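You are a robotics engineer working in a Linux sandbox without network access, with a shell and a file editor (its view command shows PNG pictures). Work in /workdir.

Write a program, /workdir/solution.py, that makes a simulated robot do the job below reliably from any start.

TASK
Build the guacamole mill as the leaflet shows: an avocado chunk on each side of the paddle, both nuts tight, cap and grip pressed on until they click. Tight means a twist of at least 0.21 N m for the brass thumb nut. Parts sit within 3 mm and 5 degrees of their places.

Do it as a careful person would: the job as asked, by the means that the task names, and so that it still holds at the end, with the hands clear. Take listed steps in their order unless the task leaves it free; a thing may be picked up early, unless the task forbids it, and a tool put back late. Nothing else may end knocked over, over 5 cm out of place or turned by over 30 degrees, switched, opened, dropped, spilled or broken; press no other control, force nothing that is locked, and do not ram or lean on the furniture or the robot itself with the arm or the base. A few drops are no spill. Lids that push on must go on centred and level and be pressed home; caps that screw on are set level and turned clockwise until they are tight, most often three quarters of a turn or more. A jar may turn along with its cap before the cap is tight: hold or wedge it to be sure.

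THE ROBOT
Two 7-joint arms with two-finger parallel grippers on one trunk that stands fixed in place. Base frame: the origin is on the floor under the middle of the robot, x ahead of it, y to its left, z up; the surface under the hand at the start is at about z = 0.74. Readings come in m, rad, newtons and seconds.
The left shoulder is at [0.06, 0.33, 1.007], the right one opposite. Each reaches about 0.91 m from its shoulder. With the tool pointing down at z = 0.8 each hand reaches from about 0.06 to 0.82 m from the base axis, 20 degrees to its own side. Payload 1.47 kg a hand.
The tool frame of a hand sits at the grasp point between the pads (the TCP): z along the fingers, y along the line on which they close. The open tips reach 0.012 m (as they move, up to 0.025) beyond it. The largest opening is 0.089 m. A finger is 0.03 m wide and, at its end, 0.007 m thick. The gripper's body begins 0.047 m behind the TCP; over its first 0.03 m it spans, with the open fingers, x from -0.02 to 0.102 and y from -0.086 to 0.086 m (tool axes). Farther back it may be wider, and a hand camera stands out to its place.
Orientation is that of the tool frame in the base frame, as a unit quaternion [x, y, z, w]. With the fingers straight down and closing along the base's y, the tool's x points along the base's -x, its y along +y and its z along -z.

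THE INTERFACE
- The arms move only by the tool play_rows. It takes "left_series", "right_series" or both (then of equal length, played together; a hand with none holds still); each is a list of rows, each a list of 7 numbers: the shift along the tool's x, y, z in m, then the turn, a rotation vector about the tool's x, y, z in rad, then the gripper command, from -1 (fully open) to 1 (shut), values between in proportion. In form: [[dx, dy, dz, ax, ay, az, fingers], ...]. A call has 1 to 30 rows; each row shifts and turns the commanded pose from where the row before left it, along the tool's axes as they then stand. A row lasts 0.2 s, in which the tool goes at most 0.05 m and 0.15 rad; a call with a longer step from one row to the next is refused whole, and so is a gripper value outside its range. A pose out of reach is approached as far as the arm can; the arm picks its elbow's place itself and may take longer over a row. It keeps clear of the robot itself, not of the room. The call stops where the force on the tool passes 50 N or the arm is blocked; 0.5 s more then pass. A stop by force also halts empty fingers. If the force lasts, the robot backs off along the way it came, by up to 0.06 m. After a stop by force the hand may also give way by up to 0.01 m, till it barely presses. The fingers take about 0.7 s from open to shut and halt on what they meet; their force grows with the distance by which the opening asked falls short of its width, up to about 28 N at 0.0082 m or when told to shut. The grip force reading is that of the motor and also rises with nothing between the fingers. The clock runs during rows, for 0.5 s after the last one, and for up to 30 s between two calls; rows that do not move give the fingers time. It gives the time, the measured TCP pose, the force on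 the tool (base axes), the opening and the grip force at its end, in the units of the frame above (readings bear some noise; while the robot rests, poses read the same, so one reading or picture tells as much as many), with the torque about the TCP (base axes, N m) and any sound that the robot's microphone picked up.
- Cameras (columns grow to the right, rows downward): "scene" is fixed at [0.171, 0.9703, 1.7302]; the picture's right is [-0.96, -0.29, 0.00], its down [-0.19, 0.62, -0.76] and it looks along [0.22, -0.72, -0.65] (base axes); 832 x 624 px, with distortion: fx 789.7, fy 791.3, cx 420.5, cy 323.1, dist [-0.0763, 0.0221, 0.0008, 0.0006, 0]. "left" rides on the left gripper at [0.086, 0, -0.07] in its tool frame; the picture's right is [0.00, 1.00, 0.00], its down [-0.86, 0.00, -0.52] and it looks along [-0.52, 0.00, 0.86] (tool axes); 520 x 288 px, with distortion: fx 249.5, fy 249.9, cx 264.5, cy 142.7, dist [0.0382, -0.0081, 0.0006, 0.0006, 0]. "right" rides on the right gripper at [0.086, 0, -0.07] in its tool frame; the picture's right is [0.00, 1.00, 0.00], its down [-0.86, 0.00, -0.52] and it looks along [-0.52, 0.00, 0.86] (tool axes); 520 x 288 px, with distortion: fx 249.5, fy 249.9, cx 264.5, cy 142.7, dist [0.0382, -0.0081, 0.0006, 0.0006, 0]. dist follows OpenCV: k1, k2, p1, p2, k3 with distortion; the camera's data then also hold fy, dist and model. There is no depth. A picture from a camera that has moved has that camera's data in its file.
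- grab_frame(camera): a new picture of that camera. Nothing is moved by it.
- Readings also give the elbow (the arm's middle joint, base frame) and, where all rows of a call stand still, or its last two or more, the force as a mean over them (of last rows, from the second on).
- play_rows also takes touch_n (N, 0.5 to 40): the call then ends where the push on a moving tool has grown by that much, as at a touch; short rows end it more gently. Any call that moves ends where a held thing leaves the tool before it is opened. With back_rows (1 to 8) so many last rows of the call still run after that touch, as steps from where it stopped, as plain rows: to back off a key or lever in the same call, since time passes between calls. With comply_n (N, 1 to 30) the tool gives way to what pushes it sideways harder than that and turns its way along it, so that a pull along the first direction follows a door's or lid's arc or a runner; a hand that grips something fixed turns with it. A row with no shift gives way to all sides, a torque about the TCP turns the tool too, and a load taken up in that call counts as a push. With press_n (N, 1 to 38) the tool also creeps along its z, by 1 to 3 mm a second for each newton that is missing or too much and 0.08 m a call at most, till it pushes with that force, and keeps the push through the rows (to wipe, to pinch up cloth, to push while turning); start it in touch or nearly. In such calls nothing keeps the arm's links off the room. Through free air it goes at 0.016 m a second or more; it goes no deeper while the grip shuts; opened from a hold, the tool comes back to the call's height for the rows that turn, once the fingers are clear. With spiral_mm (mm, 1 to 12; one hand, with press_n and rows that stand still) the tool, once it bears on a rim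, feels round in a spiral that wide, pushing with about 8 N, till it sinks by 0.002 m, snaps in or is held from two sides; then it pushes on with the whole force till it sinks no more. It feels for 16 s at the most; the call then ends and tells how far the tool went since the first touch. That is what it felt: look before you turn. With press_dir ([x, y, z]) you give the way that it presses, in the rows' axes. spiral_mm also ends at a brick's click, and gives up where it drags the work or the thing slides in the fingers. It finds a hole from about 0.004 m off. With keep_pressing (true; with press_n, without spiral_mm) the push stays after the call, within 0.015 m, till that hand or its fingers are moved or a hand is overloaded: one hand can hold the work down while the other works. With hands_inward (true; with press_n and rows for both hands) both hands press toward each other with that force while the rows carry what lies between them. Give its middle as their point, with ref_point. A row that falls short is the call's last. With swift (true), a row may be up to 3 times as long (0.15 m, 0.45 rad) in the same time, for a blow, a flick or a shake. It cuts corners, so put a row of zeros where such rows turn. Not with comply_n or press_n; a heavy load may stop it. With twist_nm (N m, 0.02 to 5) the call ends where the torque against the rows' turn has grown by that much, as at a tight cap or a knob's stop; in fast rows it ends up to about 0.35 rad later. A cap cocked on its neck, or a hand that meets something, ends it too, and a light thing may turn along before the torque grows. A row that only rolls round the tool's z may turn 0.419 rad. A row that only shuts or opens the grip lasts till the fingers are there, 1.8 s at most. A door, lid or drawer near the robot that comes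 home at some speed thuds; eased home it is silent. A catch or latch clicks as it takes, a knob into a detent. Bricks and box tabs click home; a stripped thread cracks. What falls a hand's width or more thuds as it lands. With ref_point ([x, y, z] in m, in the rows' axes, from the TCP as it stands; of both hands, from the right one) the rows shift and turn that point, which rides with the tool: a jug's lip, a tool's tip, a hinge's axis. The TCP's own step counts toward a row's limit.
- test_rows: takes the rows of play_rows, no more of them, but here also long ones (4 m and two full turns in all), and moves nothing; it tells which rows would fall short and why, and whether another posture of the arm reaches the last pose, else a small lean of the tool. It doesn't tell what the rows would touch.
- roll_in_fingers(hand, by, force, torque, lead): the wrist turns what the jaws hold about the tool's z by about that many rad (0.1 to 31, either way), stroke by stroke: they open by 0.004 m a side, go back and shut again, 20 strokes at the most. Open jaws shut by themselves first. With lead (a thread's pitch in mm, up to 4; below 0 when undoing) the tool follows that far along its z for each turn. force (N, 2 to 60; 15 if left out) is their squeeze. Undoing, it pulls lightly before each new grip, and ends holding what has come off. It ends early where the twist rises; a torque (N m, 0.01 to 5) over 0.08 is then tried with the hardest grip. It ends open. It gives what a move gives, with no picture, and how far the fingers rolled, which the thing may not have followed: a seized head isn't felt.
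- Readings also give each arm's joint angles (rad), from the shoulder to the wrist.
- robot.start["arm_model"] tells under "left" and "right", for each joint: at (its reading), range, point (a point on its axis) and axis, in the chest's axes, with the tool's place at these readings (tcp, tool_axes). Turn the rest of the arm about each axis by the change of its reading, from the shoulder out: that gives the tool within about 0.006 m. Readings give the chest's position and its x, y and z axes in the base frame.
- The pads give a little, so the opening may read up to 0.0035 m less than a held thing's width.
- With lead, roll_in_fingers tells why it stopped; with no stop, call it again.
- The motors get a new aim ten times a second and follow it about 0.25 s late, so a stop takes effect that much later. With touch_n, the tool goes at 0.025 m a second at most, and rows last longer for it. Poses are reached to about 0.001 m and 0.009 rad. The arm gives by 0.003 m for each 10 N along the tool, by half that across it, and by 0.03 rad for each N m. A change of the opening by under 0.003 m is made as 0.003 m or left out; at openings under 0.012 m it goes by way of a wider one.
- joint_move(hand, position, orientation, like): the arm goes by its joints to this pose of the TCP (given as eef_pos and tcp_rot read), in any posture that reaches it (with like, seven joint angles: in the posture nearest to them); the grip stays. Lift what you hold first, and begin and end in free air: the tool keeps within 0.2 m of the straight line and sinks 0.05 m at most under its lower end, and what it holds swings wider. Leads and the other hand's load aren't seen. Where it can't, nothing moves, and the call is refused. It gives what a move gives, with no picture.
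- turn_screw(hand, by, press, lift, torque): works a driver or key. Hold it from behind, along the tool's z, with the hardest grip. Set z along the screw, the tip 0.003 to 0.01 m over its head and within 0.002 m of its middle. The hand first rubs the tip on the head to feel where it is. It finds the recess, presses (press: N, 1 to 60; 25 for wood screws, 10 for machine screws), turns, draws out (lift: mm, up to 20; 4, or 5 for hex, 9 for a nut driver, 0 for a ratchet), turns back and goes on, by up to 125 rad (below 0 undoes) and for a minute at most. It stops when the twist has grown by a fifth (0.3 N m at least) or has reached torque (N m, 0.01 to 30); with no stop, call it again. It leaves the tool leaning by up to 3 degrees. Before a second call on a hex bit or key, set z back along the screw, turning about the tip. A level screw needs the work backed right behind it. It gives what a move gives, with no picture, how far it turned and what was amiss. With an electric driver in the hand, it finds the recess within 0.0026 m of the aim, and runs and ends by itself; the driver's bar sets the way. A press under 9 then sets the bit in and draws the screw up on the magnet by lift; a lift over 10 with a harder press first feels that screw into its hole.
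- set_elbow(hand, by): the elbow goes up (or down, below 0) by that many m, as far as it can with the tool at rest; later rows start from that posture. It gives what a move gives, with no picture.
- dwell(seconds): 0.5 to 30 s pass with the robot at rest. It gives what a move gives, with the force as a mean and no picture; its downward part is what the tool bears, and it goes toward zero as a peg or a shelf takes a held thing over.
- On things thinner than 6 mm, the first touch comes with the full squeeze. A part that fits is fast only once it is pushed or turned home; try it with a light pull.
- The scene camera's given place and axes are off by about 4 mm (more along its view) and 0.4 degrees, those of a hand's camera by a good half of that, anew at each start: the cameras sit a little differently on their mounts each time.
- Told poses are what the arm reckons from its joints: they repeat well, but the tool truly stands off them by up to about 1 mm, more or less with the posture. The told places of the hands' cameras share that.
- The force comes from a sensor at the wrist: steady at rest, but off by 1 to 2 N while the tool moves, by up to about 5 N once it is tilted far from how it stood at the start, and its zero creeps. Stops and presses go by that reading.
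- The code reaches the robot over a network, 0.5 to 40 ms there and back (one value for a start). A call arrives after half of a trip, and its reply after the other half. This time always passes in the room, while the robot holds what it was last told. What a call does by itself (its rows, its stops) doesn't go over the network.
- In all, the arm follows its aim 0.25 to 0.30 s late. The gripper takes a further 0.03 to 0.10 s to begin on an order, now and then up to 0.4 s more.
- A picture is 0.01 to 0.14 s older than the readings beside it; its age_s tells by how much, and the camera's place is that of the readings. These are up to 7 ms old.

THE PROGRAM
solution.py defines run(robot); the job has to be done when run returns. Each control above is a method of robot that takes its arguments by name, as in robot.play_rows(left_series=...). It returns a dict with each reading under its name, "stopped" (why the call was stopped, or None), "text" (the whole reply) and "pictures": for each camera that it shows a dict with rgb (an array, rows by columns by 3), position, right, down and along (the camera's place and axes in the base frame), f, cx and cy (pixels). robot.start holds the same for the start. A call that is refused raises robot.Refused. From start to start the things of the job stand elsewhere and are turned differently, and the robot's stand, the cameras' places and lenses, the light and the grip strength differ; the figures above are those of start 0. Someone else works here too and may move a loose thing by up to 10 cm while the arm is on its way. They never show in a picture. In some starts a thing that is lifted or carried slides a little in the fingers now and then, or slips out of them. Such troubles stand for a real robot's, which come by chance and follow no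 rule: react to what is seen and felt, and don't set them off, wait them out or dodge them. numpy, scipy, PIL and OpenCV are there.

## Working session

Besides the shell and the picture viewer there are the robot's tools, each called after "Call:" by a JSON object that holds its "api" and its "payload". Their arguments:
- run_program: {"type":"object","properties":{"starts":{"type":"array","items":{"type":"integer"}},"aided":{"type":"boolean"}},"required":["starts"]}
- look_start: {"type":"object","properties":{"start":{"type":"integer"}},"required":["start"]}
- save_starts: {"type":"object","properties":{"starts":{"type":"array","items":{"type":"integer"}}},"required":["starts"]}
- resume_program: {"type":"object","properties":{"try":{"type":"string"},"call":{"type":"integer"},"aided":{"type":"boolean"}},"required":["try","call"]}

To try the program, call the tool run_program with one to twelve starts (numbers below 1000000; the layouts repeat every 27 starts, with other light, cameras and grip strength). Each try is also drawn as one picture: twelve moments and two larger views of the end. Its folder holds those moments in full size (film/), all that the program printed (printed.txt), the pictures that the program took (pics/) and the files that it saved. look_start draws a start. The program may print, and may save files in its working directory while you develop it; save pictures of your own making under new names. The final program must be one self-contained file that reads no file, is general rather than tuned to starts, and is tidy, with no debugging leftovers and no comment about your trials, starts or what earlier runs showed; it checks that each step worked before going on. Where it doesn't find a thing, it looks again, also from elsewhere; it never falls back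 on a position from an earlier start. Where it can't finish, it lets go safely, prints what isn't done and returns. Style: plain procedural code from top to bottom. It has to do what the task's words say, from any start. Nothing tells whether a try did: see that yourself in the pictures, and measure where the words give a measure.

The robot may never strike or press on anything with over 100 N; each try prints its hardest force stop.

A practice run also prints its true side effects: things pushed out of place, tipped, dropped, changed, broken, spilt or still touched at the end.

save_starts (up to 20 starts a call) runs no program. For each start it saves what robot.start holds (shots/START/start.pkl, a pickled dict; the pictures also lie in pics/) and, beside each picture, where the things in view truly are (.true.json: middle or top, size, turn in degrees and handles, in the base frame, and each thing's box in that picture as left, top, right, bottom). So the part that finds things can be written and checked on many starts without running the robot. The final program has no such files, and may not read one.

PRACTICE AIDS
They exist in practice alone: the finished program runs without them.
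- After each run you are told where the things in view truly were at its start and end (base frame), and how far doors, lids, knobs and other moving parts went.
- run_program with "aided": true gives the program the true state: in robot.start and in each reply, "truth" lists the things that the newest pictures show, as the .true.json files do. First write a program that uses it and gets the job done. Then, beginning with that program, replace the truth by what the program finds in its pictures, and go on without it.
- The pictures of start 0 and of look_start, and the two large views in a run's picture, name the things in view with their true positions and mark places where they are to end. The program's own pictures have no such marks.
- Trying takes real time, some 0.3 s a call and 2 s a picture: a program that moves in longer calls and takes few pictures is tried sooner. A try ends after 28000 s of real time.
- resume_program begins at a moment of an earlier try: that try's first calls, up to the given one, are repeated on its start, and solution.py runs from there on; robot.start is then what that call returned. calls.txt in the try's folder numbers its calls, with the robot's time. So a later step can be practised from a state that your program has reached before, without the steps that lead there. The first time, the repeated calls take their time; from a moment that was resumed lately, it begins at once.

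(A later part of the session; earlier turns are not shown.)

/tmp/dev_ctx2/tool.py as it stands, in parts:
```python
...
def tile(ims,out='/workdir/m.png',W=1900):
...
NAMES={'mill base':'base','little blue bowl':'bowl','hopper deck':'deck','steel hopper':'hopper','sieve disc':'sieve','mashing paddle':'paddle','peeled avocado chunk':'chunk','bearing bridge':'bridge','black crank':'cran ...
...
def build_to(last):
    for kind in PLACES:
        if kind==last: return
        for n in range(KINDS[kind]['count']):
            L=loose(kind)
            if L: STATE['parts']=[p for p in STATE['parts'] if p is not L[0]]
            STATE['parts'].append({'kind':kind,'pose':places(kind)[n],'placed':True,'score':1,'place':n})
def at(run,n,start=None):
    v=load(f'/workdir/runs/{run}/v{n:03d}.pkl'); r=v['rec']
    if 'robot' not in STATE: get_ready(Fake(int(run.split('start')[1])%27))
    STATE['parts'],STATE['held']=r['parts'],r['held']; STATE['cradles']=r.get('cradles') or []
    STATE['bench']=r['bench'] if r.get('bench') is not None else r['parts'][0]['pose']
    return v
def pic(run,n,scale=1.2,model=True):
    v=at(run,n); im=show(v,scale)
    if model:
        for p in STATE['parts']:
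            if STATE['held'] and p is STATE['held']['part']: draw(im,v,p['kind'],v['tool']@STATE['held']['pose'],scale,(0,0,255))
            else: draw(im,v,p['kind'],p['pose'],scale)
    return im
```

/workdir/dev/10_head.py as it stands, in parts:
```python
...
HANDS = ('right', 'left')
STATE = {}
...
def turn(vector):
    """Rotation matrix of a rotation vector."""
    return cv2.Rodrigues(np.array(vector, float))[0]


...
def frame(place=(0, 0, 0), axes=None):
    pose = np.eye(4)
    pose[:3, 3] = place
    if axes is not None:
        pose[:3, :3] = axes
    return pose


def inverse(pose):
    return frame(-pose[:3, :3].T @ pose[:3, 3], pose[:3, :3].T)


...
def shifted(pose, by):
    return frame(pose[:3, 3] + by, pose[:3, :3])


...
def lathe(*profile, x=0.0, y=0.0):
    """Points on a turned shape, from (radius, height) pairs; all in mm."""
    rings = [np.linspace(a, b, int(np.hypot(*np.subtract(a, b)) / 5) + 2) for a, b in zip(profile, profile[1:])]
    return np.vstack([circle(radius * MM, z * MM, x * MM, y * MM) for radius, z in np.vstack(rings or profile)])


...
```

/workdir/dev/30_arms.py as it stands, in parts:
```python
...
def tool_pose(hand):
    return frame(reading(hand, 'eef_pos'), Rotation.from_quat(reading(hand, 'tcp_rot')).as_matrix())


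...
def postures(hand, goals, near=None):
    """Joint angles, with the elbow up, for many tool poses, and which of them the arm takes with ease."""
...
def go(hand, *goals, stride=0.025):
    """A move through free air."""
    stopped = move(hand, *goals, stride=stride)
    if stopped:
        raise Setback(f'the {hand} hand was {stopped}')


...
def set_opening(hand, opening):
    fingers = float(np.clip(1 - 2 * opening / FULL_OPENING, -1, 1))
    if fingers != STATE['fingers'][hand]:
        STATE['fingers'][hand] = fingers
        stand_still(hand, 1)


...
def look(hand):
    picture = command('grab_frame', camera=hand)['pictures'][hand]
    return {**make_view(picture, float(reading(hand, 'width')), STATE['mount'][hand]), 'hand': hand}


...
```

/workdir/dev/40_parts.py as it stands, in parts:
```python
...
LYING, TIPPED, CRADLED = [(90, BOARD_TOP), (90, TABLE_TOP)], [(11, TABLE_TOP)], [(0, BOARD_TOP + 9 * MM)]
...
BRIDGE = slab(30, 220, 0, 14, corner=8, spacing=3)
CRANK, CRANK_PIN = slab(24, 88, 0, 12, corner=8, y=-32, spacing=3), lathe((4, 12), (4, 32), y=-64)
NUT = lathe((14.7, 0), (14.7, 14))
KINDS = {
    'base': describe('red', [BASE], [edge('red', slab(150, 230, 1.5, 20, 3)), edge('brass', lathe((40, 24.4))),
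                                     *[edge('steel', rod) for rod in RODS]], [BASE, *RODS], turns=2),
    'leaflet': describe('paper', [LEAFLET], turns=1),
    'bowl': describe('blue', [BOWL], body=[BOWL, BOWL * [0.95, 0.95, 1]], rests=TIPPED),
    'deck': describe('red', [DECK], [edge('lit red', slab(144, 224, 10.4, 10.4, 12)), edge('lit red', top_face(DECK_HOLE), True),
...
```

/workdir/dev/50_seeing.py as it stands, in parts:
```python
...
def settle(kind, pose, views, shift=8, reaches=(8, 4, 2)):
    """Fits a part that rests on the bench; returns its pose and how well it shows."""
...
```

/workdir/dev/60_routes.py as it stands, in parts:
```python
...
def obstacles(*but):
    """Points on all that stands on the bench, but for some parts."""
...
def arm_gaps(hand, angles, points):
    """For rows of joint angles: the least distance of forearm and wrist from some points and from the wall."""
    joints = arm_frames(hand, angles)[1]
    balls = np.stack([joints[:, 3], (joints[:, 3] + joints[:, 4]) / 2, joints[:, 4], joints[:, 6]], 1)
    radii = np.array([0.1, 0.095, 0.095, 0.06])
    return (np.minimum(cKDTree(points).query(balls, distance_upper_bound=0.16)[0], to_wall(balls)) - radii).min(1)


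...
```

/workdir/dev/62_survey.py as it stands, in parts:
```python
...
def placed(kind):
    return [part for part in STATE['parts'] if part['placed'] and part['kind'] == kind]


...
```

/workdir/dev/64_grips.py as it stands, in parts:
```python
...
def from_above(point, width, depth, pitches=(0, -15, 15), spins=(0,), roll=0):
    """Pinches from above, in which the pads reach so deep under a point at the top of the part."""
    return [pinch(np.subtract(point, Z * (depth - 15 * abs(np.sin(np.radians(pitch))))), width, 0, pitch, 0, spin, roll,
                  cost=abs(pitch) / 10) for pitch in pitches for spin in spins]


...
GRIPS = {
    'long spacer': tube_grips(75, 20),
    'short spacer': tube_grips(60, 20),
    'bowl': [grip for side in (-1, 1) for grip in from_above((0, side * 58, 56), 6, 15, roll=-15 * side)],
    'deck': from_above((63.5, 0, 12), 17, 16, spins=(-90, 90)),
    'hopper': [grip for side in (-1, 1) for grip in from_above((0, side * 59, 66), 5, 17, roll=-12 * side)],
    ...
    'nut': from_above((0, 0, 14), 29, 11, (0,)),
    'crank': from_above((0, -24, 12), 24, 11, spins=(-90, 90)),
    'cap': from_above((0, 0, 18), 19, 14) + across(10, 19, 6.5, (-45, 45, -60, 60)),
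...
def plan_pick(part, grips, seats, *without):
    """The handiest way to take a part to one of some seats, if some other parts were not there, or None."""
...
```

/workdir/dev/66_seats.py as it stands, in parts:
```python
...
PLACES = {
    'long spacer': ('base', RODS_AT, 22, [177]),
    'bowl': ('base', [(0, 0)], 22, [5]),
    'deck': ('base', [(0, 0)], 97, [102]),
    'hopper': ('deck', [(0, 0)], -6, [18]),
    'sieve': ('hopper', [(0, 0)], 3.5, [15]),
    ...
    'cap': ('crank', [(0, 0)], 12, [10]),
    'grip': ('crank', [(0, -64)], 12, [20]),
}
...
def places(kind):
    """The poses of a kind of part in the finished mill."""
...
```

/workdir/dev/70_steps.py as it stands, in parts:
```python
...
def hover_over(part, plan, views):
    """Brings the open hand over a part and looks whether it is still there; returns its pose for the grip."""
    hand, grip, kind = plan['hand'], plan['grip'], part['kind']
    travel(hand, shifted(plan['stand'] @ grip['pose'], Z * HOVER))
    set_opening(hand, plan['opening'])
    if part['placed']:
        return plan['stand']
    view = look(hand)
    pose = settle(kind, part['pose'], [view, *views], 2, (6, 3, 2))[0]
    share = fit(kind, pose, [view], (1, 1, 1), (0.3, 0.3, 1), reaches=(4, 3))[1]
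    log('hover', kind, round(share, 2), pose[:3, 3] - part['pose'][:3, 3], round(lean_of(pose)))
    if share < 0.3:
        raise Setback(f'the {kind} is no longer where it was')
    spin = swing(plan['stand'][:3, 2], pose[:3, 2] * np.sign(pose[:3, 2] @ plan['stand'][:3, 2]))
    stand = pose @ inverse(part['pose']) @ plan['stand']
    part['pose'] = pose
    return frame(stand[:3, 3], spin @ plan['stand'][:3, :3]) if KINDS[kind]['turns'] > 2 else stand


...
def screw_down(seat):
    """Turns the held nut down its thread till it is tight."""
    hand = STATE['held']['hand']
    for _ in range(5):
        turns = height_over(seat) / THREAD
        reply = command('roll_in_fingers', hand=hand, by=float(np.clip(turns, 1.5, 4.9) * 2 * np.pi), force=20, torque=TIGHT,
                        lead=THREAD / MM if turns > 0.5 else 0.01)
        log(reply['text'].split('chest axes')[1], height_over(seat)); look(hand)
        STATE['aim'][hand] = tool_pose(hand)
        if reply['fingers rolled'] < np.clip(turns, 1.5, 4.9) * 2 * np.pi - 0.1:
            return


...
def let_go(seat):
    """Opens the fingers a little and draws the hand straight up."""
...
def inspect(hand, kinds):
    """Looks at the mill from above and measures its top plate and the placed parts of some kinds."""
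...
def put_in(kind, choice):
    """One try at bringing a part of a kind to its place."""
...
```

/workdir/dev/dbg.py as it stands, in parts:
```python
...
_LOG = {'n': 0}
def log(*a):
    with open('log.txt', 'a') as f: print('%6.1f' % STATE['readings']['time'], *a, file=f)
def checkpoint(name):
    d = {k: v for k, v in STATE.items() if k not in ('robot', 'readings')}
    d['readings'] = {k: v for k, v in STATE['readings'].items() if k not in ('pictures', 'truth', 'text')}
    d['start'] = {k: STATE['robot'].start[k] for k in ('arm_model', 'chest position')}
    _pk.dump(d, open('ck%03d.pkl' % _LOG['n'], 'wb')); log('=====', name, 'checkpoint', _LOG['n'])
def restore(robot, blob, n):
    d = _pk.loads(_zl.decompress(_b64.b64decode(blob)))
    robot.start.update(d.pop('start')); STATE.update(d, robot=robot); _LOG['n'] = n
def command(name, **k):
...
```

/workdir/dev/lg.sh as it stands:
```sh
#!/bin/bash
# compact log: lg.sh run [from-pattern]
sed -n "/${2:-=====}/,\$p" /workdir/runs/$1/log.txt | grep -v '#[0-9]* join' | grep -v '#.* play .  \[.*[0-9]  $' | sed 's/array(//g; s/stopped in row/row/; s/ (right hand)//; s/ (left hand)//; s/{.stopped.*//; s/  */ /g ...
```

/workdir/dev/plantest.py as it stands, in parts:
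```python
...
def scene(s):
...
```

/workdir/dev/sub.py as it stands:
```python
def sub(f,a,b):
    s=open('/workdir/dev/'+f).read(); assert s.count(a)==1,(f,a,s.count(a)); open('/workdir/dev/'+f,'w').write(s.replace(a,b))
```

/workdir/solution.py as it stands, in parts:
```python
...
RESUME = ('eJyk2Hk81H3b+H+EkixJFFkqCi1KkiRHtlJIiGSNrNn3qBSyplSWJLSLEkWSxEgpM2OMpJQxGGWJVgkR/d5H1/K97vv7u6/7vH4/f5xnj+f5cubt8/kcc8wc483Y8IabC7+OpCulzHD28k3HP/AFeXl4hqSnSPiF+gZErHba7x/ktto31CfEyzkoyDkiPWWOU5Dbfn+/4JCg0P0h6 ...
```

View /workdir/m.png

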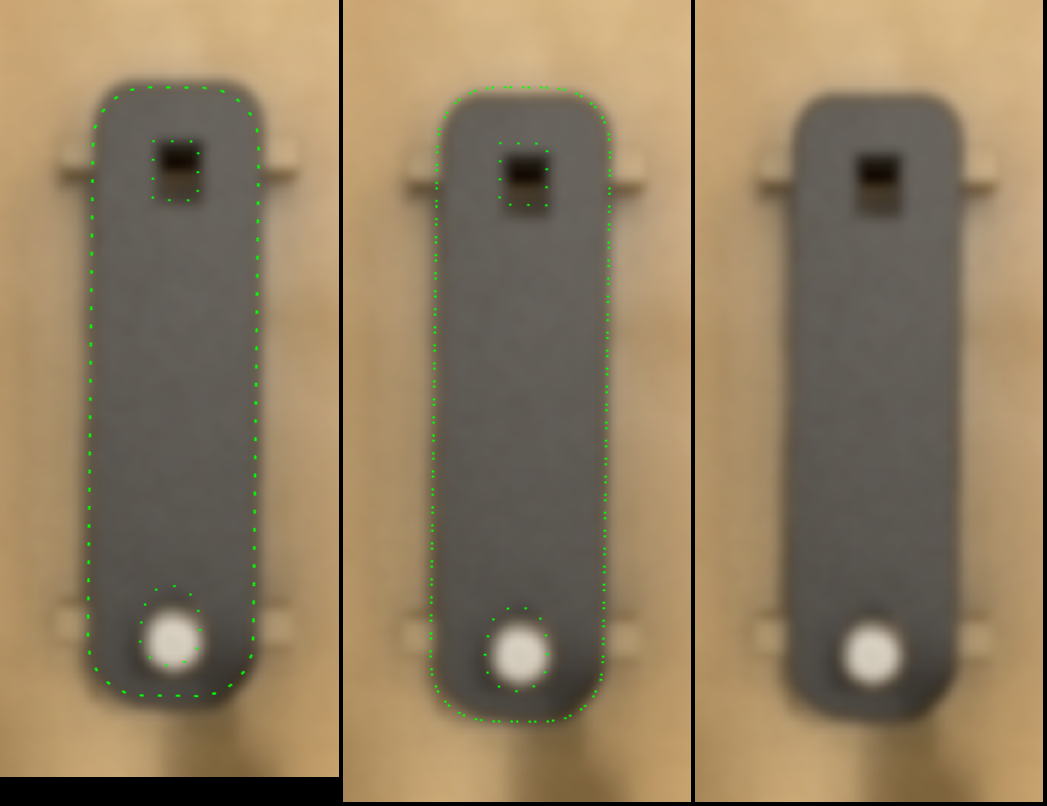

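```bash
cd /workdir; cat > /tmp/e.py <<'E'
exec(open('dev/sub.py').read())
sub('40_parts.py',"corner=8, y=-32, spacing=3), lathe((4, 12), (4, 32), y=-64)","corner=8, y=-31, spacing=3), lathe((4, 12), (4, 32), y=-62)")
sub('66_seats.py',"[(0, -64)]","[(0, -62)]")
sub('64_grips.py',"from_above((0, -24, 12), 24, 11, spins=(-90, 90))","from_above((0, -24, 12), 24, 9.5, spins=(-90, 90))")
sub('70_steps.py',"""    pose = settle(kind, part['pose'], [view, *views], 2, (6, 3, 2))[0]
""","""    guesses = [part['pose']]
    if CRADLED[0] in KINDS[kind]['rests']:
        guesses = [shifted(part['pose'], Z * (level - part['pose'][2, 3])) for _, level in KINDS[kind]['rests']]
    pose = max((settle(kind, guess, [view, *views], 2, (6, 3, 2)) for guess in guesses), key=lambda fitted: fitted[1])[0]
""")
sub('70_steps.py',"""        if reply['fingers rolled'] < np.clip(turns, 1.5, 4.9) * 2 * np.pi - 0.1:
            return""","""        if reply['stopped']:
            log(reply['text'].split('time')[0])
            return""")
E
python3 /tmp/e.py; cat > dev/e5.py <<'E'


def run(robot):
    restore(robot, *RESUME)
    try:
        for index, pose in enumerate(places('nut')):
            part = [p for p in placed('nut') if p['place'] == index][0]
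            part['pose'] = shifted(pose, Z * 0.0035)
            seat = {'pose': pose, 'place': index, 'short': 0, 'rise': 0.04, 'cost': 0}
            plan = plan_pick(part, GRIPS['nut'], [seat])
            hand = plan['hand']
            hover_over(part, plan, [])
            goal = plan['stand'] @ plan['grip']['pose']
            go(hand, goal, stride=0.01)
            STATE['held'] = {'hand': hand, 'part': part, 'width': 0.029, 'pose': inverse(plan['grip']['pose'])}
            screw_down(seat)
            set_opening(hand, 0)
            for k in range(1):
                r = command('play_rows', **{hand + '_series': [[0, 0, 0, 0, 0, 0.02, 1]] * 15}, twist_nm=0.25)
                log(r['text'].split('time')[0])
                STATE['aim'][hand] = tool_pose(hand)
            look(hand)
            let_go(seat)
            inspect(hand, ['nut'])
        for kind in PLACES:
            for attempt in range(3):
                if len(placed(kind)) < KINDS[kind]['count']:
                    _LOG['tag'] = kind
                    checkpoint(kind)
                    put_in(kind, 0)
    except Setback as e:
        print('setback', e); log('SETBACK', e); look('right'); look('left')
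E
CK=runs/020_start6/ck524.pkl dev/build.sh dev/dbg.py dev/e5.py
```

```text
1627 solution.py
```

Call:
{"api": "resume_program", "payload": {"try": "020_start6", "call": 524, "aided": true}}

```text
start 6: the program ran to its end; ended at 1218 s after 123 calls; force stops 0; side effects: none; picture: runs/021_start6/film.png
truly, at the start (base frame, m): mill base middle [0.459, -0.153, 0.852], turned -91.0 degrees; little blue bowl middle [0.481, -0.373, 0.78], turned -91.0 degrees; long spacer middle [0.578, -0.222, 0.777], turned -138.0 degrees; short spacer middle [0.38, -0.57, 0.782], turned 115.0 degrees; long spacer middle [0.511, -0.498, 0.789], turned 63.0 degrees; short spacer middle [0.323, -0.511, 0.782], turned -170.0 degrees; hopper deck middle [0.482, 0.137, 0.767], turned -91.0 degrees; steel hopper middle [0.305, 0.263, 0.785], turned 130.0 degrees; sieve disc middle [0.256, 0.058, 0.761], turned 97.0 degrees; mashing paddle middle [0.37, -0.497, 0.816], turned -91.0 degrees; peeled avocado chunk middle [0.363, -0.352, 0.766], turned -91.0 degrees; peeled avocado chunk middle [0.293, -0.351, 0.766], turned -91.0 degrees; bearing bridge middle [0.339, -0.151, 0.768], turned -91.0 degrees; black crank middle [0.275, -0.082, 0.777], turned -91.0 degrees; brass thumb nut middle [0.325, -0.44, 0.759], turned -111.0 degrees; brass thumb nut middle [0.444, -0.582, 0.759], turned -123.0 degrees
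truly, at the end (base frame, m): mill base middle [0.459, -0.153, 0.852], turned -90.0 degrees; little blue bowl middle [0.458, -0.152, 0.802], turned 13.0 degrees; long spacer middle [0.459, -0.062, 0.811], turned 106.0 degrees; short spacer middle [0.459, -0.245, 0.891], turned -103.0 degrees; hopper deck middle [0.459, -0.153, 0.855], turned -90.0 degrees; steel hopper middle [0.458, -0.153, 0.876], turned 115.0 degrees; sieve disc middle [0.458, -0.152, 0.856], turned 111.0 degrees; peeled avocado chunk middle [0.432, -0.154, 0.864], turned 90.0 degrees; peeled avocado chunk middle [0.485, -0.153, 0.864], turned -90.0 degrees; bearing bridge middle [0.459, -0.153, 0.928], turned 90.0 degrees; black crank middle [0.459, -0.186, 0.969], turned -91.0 degrees; brass thumb nut middle [0.459, -0.061, 0.942], turned -18.0 degrees; brass thumb nut middle [0.459, -0.245, 0.942], turned 125.0 degrees; brass shaft cap middle [0.459, -0.155, 0.978], turned 64.0 degrees; green crank grip middle [0.459, -0.219, 0.98], turned -38.0 degrees; long bamboo board middle [0.399, -0.152, 0.754], turned -91.0 degrees
truly, parts that move: brown carton right bottom flap turns from 90 (shut) to 0 (open) degrees: -0 at the start, -0 to -0 on the way, -0 at the end; brown carton back bottom flap turns from 90 (shut) to 0 (open) degrees: 0 at the start, 0 to 0 on the way, 0 at the end
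```

```bash
cd /workdir; W=330 dev/lg.sh 021_start6 '#52' | grep -v '^$' | head -150
```

```text
 970.6 #528 roll r {'by': 17.63359808892516, 'force': 20, 'torque': 0.3, 'lead': 1.25} [ 0.4588 -0.2456 0.9631] F [0.1, -0.1, -0.3] T [0.01, 0.02, 0.0] w 0.0444 0.1 {'fingers rolled': 17.628, 'strokes': 7}
 970.6 : [[1.0, 0.0, 0.0], [0.0, 1.0, 0.0], [0.0, 0.0, 1.0]]
fingers rolled: 17.628
strokes: 7 0.0009093998781398716
 970.6 #529 look right
 996.6 #530 roll r {'by': 9.42477796076938, 'force': 20, 'torque': 0.3, 'lead': 1.25} [ 0.4586 -0.2455 0.9617] F [0.1, -0.1, -0.5] T [0.0, 0.0, 0.0] w 0.044 0.1 the twist at the wrist rose to the torque asked for {'fingers rolled': 4.171, 'strokes': 4}
 996.6 : [[1.0, 0.0, 0.0], [0.0, 1.0, 0.0], [0.0, 0.0, 1.0]]
fingers rolled: 4.171
strokes: 4
stopped: the twist at the wrist rose to the torque asked for -0.0004866739956973509
 996.6 #531 look right
 996.6 
 999.1 #533 play r {'twist_nm': 0.25} [ 0.4586 -0.2454 0.9617] F [-0.1, 0.3, -0.5] T [-0.01, -0.03, -0.1] w 0.0293 28.0 row 3: the torque grew by the amount asked 
 999.1 
 999.1 #534 look right
1004.1 #539 look right
1004.1 measure bridge 0.71 [ 0.4592 -0.1512 0.921 ] [-0.0004 0.0005 0. ] -0.2
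1004.1 measure nut 0.06 [ 0.458 -0.0606 0.935 ] [-0.0006 -0.0005 -0. ] 89.8
1004.1 measure nut 0.57 [ 0.4588 -0.2449 0.935 ] [-0. 0.0005 0. ] -0.2
1075.4 #543 roll r {'by': 18.638907322778582, 'force': 20, 'torque': 0.3, 'lead': 1.25} [ 0.4586 -0.0623 0.9618] F [0.1, -0.3, -0.4] T [0.03, 0.01, 0.01] w 0.0449 0.0 {'fingers rolled': 18.64, 'strokes': 7}
1075.4 : [[1.0, 0.0, 0.0], [0.0, 1.0, 0.0], [0.0, 0.0, 1.0]]
fingers rolled: 18.64
strokes: 7 -0.00039147167757769274
1075.4 #544 look right
1096.5 #545 roll r {'by': 9.42477796076938, 'force': 20, 'torque': 0.3, 'lead': 0.01} [ 0.4584 -0.0624 0.9616] F [0.0, -0.4, -0.5] T [0.05, -0.01, 0.0] w 0.0451 0.0 the twist at the wrist rose to the torque asked for {'fingers rolled': 0.349, 'strokes': 2}
1096.5 : [[1.0, 0.0, 0.0], [0.0, 1.0, 0.0], [0.0, 0.0, 1.0]]
fingers rolled: 0.349
strokes: 2
stopped: the twist at the wrist rose to the torque asked for -0.000591961539116781
1096.5 #546 look right
1096.5 
1098.8 #548 play r {'twist_nm': 0.25} [ 0.4582 -0.0622 0.9616] F [-0.2, -0.3, -0.5] T [0.09, 0.04, -0.16] w 0.0288 27.5 row 3: the torque grew by the amount asked 
1098.8 
1098.8 #549 look right
1104.4 #554 look right
1104.4 measure bridge 0.68 [ 0.4593 -0.1508 0.921 ] [ 0.0001 0.0004 -0. ] -0.1
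1104.4 measure nut 0.07 [ 0.4576 -0.0612 0.935 ] [-0.0006 0.0006 0. ] -0.5
1104.4 measure nut 0.53 [ 0.459 -0.2447 0.935 ] [-0. -0.0003 0. ] -0.1
1104.4 ===== crank checkpoint 554
1108.0 #556 look right
1108.0 close look crank [(0.89, [ 0.2744, -0.0812, 0.7669]), 0)]
1108.0 plan right 1.02 0.046 tool lean 0
1111.7 #559 look right
1111.7 hover crank 0.67 [ 0. -0. 0.] 0
1114.7 #561 play r {'touch_n': 4} [ 0.2743 -0.0741 0.8072] F [-0.1, -0.2, -0.4] T [0.02, -0.01, 0.01] w 0.046 0.1 
1116.7 #562 play r {'touch_n': 4} [ 0.2747 -0.0739 0.787 ] F [-0.1, -0.2, -0.6] T [0.02, -0.01, 0.0] w 0.046 0.0 
1117.8 #564 look right
1117.8 in hand 0.58 [-0.0005 -0.0001 0.0001] [0.0242 0.5163 0.1436]
1124.2 #570 look right
1124.2 in hand 0.64 [ 0.0001 -0.0001 -0. ] [-0.0355 -0.0079 0.0631]
1124.2 in hand 0.63 [ 0.0005 -0.0001 -0.0005] [-0.0282 -0.2058 0.0688]
1127.1 line [ 0.0002 -0.0002 0.0288] [0.1041 0.0927 0.0374]
1127.9 line [-0.0006 0.001 0.0271] [-0.3821 -0.0692 0.0383]
1128.9 line [-0.0001 -0.0012 0.0256] [ 0.1041 0.0917 -0.1246]
1133.4 #575 play r {'touch_n': 4} [ 0.4595 -0.1758 0.982 ] F [-0.1, -0.3, 2.9] T [0.14, 0.0, 0.01] w 0.024 27.8 
1133.4 height -0.0003 [ 0.0001 -0.0009]
1140.0 #580 look right
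1140.0 measure bridge 0.54 [ 0.4595 -0.1508 0.921 ] [ 0.0002 -0. -0. ] -0.2
1140.0 measure crank 0.51 [ 0.4595 -0.1536 0.956 ] [-0. -0.002 -0. ] -0.7
1140.0 ===== cap checkpoint 580
1141.9 #582 look right
1141.9 close look cap [(0.92, [ 0.6123, -0.4376, 0.749 ]), 0)]
1141.9 plan right 2.16 0.040999999999999995 tool lean 0
1148.6 #585 look right
1148.6 hover cap 0.85 [-0. 0. 0.0001] 0
1151.6 #587 play r {'touch_n': 4} [ 0.6123 -0.4379 0.7882] F [0.0, -0.3, -0.5] T [0.04, -0.01, 0.0] w 0.0407 0.0 
1153.5 #588 play r {'touch_n': 4} [ 0.6125 -0.4375 0.768 ] F [0.0, -0.3, -0.4] T [0.03, -0.01, 0.0] w 0.0407 0.1 
1154.7 #590 look right
1154.7 in hand 0.66 [-0.0001 -0.0001 0. ] [-0.0291 0.0246 0.0056]
1159.2 #594 look right
1159.2 in hand 0.97 [-0. 0. 0.0002] [-0.007 0.0542 0.0049]
1159.2 in hand 0.93 [-0.0004 0.0001 0.0004] [-0.0002 1.0711 0.0006]
1163.0 line [-0.001 -0.0005 0.0164] [-0.2346 -0.1266 0.0702]
1163.7 line [ 0.0002 -0.0003 0.0154] [-0.2348 -0.1267 -0.0406]
1164.7 line [ 0.0003 -0.0003 0.013 ] [ 0.0607 0.5452 -0.0417]
1167.7 #599 play r {'touch_n': 4} [ 0.4607 -0.1536 0.9973] F [-0.1, -0.3, 0.5] T [0.04, -0.01, 0.0] w 0.0187 28.5 row 12: TOUCH 
1167.7 height 0.0016 [0.0009 0.0001]
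1167.7 #600 look right
1168.8 #601 play r {'press_n': 12} [ 0.4613 -0.1526 0.9959] F [-1.7, -0.7, 10.8] T [0.0, 0.03, 0.0] w 0.0187 28.3 {'heard': 'snap'}
1168.8 : [[1.0, 0.0, 0.0002], [0.0, 1.0, 0.0], [-0.0002, 0.0, 1.0]]
heard: snap 0.00020592209741709944
1168.8 #602 look right
1170.0 #603 play r {'press_n': 20} [ 0.4615 -0.1519 0.9935] F [-2.3, -0.3, 15.7] T [0.06, 0.05, 0.01] w 0.0187 28.4 
1170.0 : [[1.0, 0.0, 0.0003], [0.0, 1.0, -0.0001], [-0.0003, 0.0001, 1.0]] -0.002193724095984284
1170.0 #604 look right
1171.2 #605 play r {'press_n': 30} [ 0.4616 -0.1514 0.9931] F [-6.0, -1.8, 29.4] T [-0.1, 0.29, -0.01] w 0.0187 27.1 
1171.2 : [[1.0, 0.0, 0.0006], [0.0, 1.0, -0.0001], [-0.0006, 0.0001, 1.0]] -0.0025933582619448448
1171.2 #606 look right
1177.2 #611 look right
1177.2 measure bridge 0.55 [ 0.4592 -0.1508 0.921 ] [-0.0003 0. -0. ] -0.2
1177.2 measure cap 0.96 [ 0.4587 -0.1543 0.968 ] [-0.0028 -0.0031 0. ] 29.8
1177.2 ===== grip checkpoint 611
1179.7 #613 look right
1179.7 close look grip [(0.9, [ 0.2564, -0.2993, 0.7647]), 90)]
1179.7 plan right 4.86 0.048 tool lean 45
1183.5 #616 look right
1183.5 hover grip 0.73 [ 0.0001 0. -0.0001] 89
1186.5 #618 play r {'touch_n': 4} [ 0.2537 -0.2921 0.8029] F [0.2, -0.6, -0.4] T [0.01, 0.01, 0.0] w 0.048 0.1 
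1188.4 #619 play r {'touch_n': 4} [ 0.2533 -0.2921 0.7835] F [0.1, -0.7, -0.5] T [0.0, 0.01, 0.0] w 0.048 0.0 
1189.6 #621 look right
1189.6 in hand 0.79 [-0.0005 -0. -0. ] [-0.0082 -0.1222 -0.0553]
1197.0 #626 look right
1197.0 in hand 0.76 [0.0001 0.0001 0. ] [ 0.0553 -0.3462 0.0224]
1197.0 in hand 0.89 [ 0.0013 -0. 0.0003] [ 0.0851 -4.1901 -0.0056]
1198.1 #628 look right
1198.1 in hand 0.91 [0.0001 0.0001 0. ] [ 0.0011 -0.2219 0.0268]
1198.1 in hand 0.91 [0.0008 0. 0.0002] [ 0.0348 -2.3234 0.0012]
1201.3 line [-0.0001 -0.0004 0.0281] [-0.149 -0.1118 0.0862]
1202.2 line [0.0004 0.0007 0.025 ] [0.289 0.373 0.0075]
1203.2 line [0.0004 0. 0.0227] [-0.149 -0.1118 0.0862]
1206.4 #633 play r {'touch_n': 4} [ 0.471 -0.2286 0.9975] F [-0.2, -0.3, -1.0] T [0.1, 0.02, 0.0] w 0.0255 28.3 row 13: TOUCH 
1206.4 height 0.0023 [ 0.0002 -0. ]
1206.4 #634 look right
1207.6 #635 play r {'press_n': 12} [ 0.4716 -0.2296 0.99 ] F [0.1, -2.2, 5.3] T [0.36, 0.05, 0.01] w 0.0255 28.4 {'heard': 'pop'}
1207.6 : [[1.0, 0.0, 0.0001], [0.0, 1.0, 0.0], [-0.0001, 0.0, 1.0]]
heard: pop -0.005191203484616325
1207.6 #636 look right
1208.7 #637 play r {'press_n': 20} [ 0.4731 -0.2312 0.9833] F [0.3, -5.1, 10.8] T [0.4, 0.1, 0.02] w 0.0255 27.6 
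1208.7 : [[1.0, 0.0, 0.0001], [0.0, 1.0, 0.0001], [-0.0001, -0.0001, 1.0]] -0.011908125671519998
1208.7 #638 look right
1209.9 #639 play r {'press_n': 30} [ 0.4736 -0.2333 0.9796] F [-2.7, -7.3, 27.7] T [0.37, 0.4, -0.02] w 0.0255 27.8 
1209.9 : [[1.0, 0.0, 0.0005], [0.0, 1.0, 0.0], [-0.0005, 0.0, 1.0]] -0.015614687305854802
1209.9 #640 look right
1218.4 #647 look right
1218.4 measure bridge 0.53 [ 0.4596 -0.1508 0.921 ] [ 0.0004 -0. -0. ] -0.1
1218.4 measure grip 0.7 [ 0.4599 -0.2187 0.968 ] [-0.002 0.0014 0. ] -45.7
```

View /workdir/runs/021_start6/film.png

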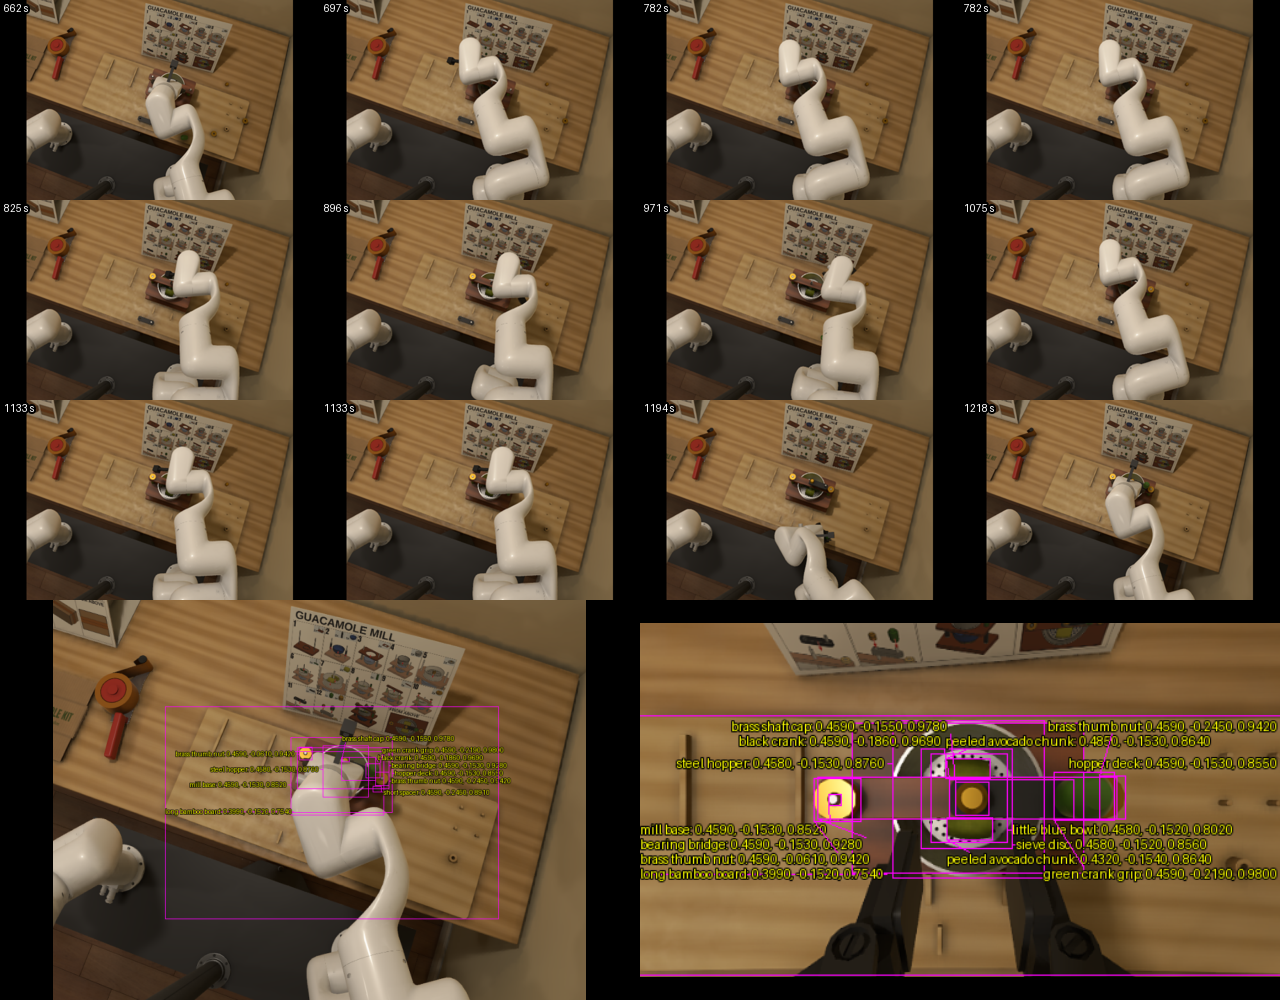

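```bash
cd /workdir; cat > /tmp/a.py <<'E'
exec(open('/workdir/dev/tool.py').read())
for n in (580,600,602,604,606,611,634,636,638,640,647):
    v=at('021_start6',n)
    print(n,[(NAMES[t['name']],t['centre'],t['tilt'],t['foot_top_z']) for t in v['rec']['truth'] if NAMES.get(t['name']) in('crank','cap','grip','paddle','sieve','hopper')])
tile([pic('021_start6',n,1.2,False) for n in (570,580,600,602,606,628,634,636,640)])
E
python3 /tmp/a.py
```

```text
580 [('hopper', [0.458, -0.153, 0.876], 0, [0.843, 0.909]), ('sieve', [0.458, -0.153, 0.856], 0, [0.847, 0.866]), ('paddle', [0.459, -0.153, 0.914], 0, [0.85, 0.978]), ('crank', [0.459, -0.185, 0.969], 5, [0.949, 0.989]), ('cap', [0.612, -0.437, 0.749], 0, [0.74, 0.758]), ('grip', [0.256, -0.299, 0.764], 86, [0.747, 0.781])]
600 [('hopper', [0.458, -0.153, 0.876], 0, [0.843, 0.909]), ('sieve', [0.458, -0.153, 0.856], 0, [0.847, 0.866]), ('paddle', [0.459, -0.153, 0.914], 1, [0.85, 0.978]), ('crank', [0.46, -0.185, 0.969], 5, [0.949, 0.989]), ('cap', [0.46, -0.154, 0.978], 0, [0.969, 0.987])]
602 [('hopper', [0.458, -0.153, 0.876], 0, [0.843, 0.909]), ('sieve', [0.458, -0.153, 0.856], 0, [0.847, 0.866]), ('paddle', [0.46, -0.153, 0.914], 1, [0.85, 0.978]), ('crank', [0.461, -0.184, 0.971], 2, [0.953, 0.988]), ('cap', [0.461, -0.153, 0.977], 1, [0.968, 0.986])]
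604 [('hopper', [0.459, -0.153, 0.876], 0, [0.843, 0.909]), ('sieve', [0.458, -0.153, 0.856], 0, [0.847, 0.866]), ('paddle', [0.46, -0.152, 0.914], 1, [0.849, 0.978]), ('crank', [0.46, -0.184, 0.971], 1, [0.954, 0.988]), ('cap', [0.461, -0.152, 0.977], 1, [0.968, 0.986])]
606 [('hopper', [0.459, -0.153, 0.876], 0, [0.843, 0.909]), ('sieve', [0.458, -0.153, 0.856], 0, [0.847, 0.866]), ('paddle', [0.46, -0.152, 0.914], 1, [0.849, 0.978]), ('crank', [0.46, -0.183, 0.971], 0, [0.955, 0.988]), ('cap', [0.461, -0.152, 0.977], 1, [0.968, 0.986])]
611 [('hopper', [0.459, -0.153, 0.876], 0, [0.843, 0.909]), ('sieve', [0.458, -0.153, 0.856], 0, [0.847, 0.866]), ('crank', [0.458, -0.185, 0.971], 2, [0.953, 0.988]), ('cap', [0.459, -0.154, 0.977], 0, [0.968, 0.986]), ('grip', [0.256, -0.299, 0.764], 86, [0.747, 0.781])]
634 [('hopper', [0.459, -0.153, 0.876], 0, [0.843, 0.909]), ('sieve', [0.458, -0.153, 0.856], 0, [0.847, 0.866]), ('paddle', [0.459, -0.153, 0.914], 0, [0.85, 0.978]), ('crank', [0.458, -0.184, 0.971], 2, [0.953, 0.988]), ('cap', [0.459, -0.153, 0.977], 0, [0.968, 0.986])]
636 [('hopper', [0.459, -0.153, 0.876], 0, [0.843, 0.909]), ('sieve', [0.458, -0.153, 0.856], 0, [0.847, 0.866]), ('paddle', [0.459, -0.152, 0.914], 1, [0.849, 0.978]), ('crank', [0.459, -0.184, 0.968], 8, [0.946, 0.99]), ('cap', [0.459, -0.152, 0.977], 6, [0.967, 0.988])]
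638 [('hopper', [0.458, -0.153, 0.876], 0, [0.843, 0.909]), ('sieve', [0.458, -0.152, 0.856], 0, [0.847, 0.866]), ('paddle', [0.46, -0.152, 0.914], 1, [0.849, 0.978]), ('crank', [0.46, -0.185, 0.966], 12, [0.941, 0.991]), ('cap', [0.461, -0.153, 0.979], 5, [0.968, 0.989])]
640 [('hopper', [0.458, -0.153, 0.876], 0, [0.843, 0.909]), ('sieve', [0.458, -0.152, 0.856], 0, [0.847, 0.866]), ('paddle', [0.46, -0.152, 0.914], 2, [0.849, 0.979]), ('crank', [0.46, -0.186, 0.964], 15, [0.937, 0.992]), ('cap', [0.461, -0.154, 0.979], 8, [0.968, 0.989])]
647 [('hopper', [0.458, -0.153, 0.876], 0, [0.843, 0.909]), ('sieve', [0.458, -0.152, 0.856], 0, [0.847, 0.866]), ('crank', [0.459, -0.186, 0.969], 7, [0.947, 0.99]), ('cap', [0.459, -0.155, 0.978], 1, [0.969, 0.988]), ('grip', [0.459, -0.219, 0.98], 7, [0.961, 1.0])]
```

View /workdir/m.png

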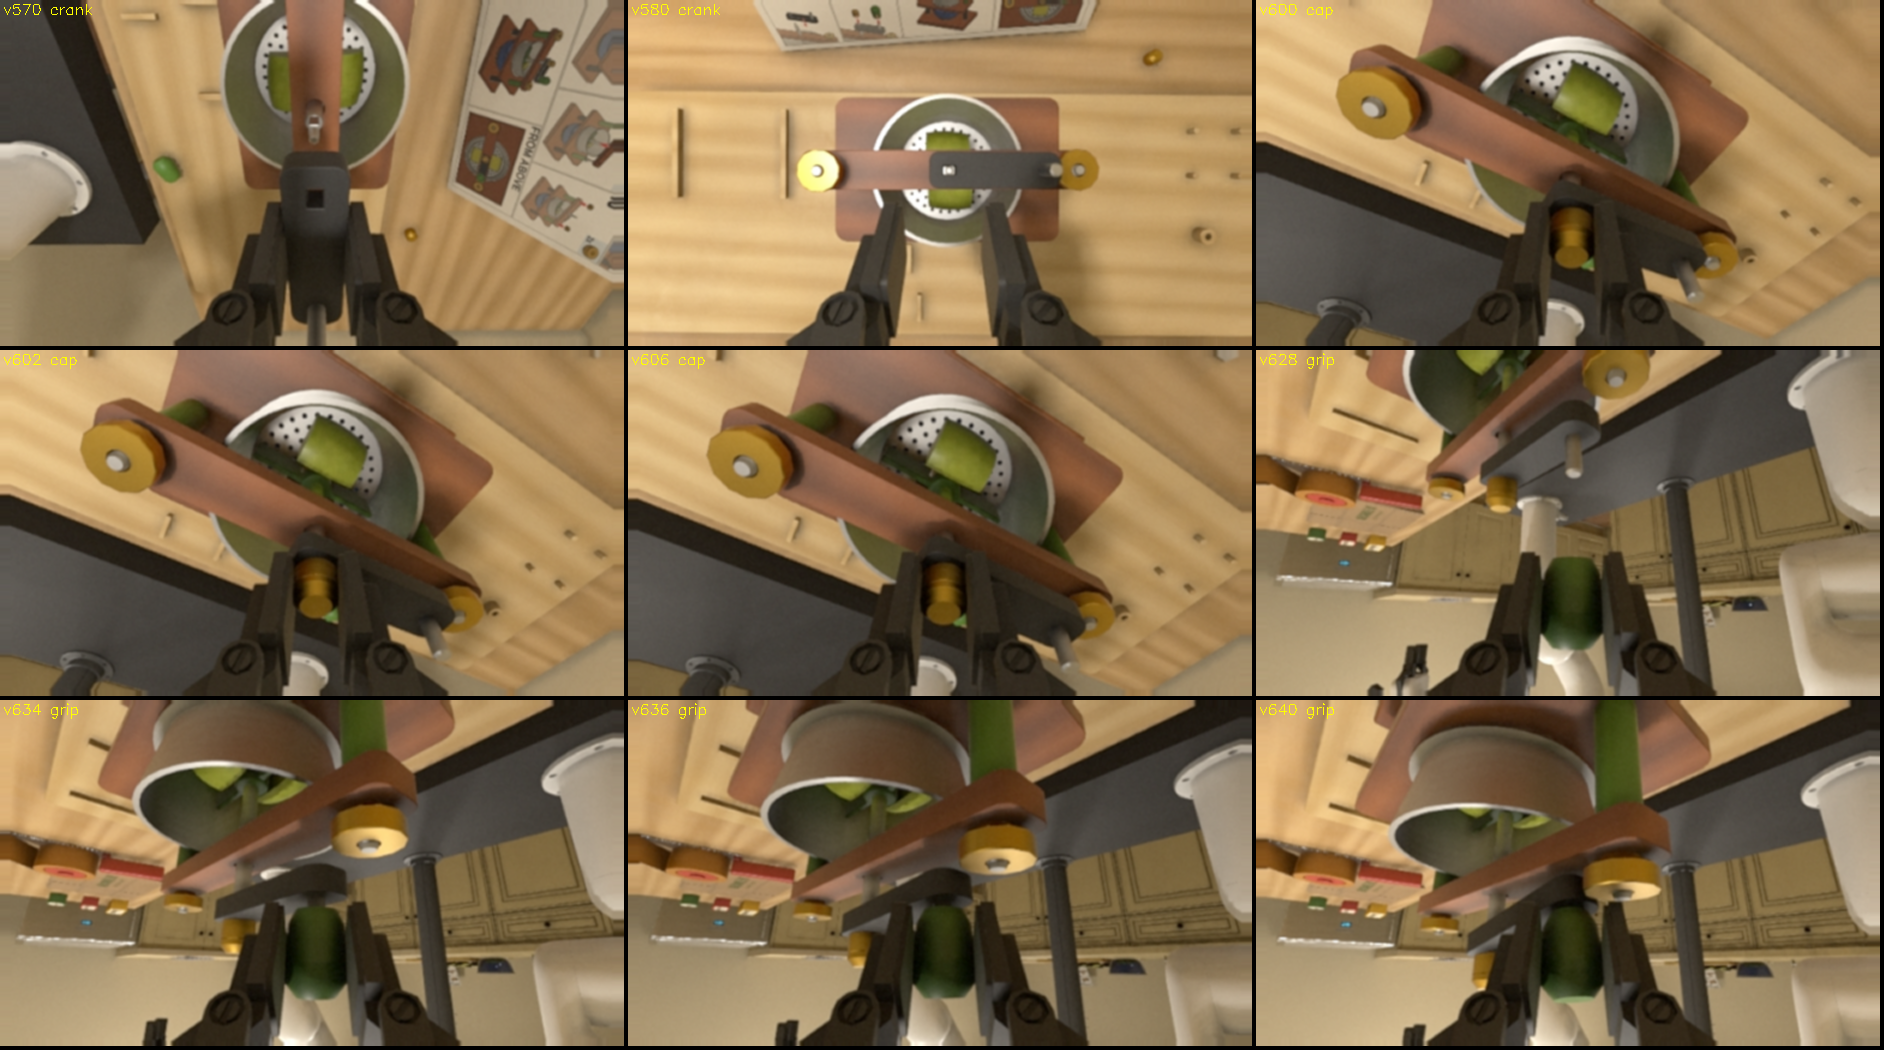

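```bash
cd /workdir; cat > /tmp/a.py <<'E'
exec(open('/workdir/dev/plantest.py').read().split("if __name__")[0])
for s in (6,15,18,0,4,2,12):
    scene(s); build_to(None); b=STATE['bench'][:3,3]; print(s,b)
    pts=obstacles(); g=placed('grip')[0]['pose']
    for hand in HANDS:
        o=''
        for up in (1,-1):
          for hd in (-45,-30,-15,0,15,30,45):
            z=turn(Z*np.radians(hd))@X; y=Z*up; R=np.c_[np.cross(y,z),y,z]
            p=frame(g[:3,3]+Z*0.0115-z*0.012,R); back=shifted(p,-z*0.05)
            a,good=postures(hand,[p,back]); 
            if good.all(): o+='\n    %s up%d hd%d %s arm %.3f'%(hand,up,hd,a[0].round(2),arm_gaps(hand,a,pts).min())
        print(o)
E
python3 /tmp/a.py 2>&1 | head -90
```

```text
6 [ 0.459 -0.153  0.752]


    left up-1 hd30 [ 1.35  1.13  0.    0.87 -1.44  1.84  0.45] arm -0.066
15 [0.465 0.05  0.752]


18 [ 0.655 -0.1    0.752]


0 [ 0.613 -0.152  0.752]


4 [0.465 0.    0.752]


    left up-1 hd45 [ 1.24  0.79  0.    1.43 -1.28  1.93  0.71] arm 0.010
2 [0.515 0.    0.752]


    left up-1 hd45 [ 1.16  0.85  0.    1.33 -1.34  1.88  0.65] arm 0.052
12 [ 0.565 -0.098  0.752]
```

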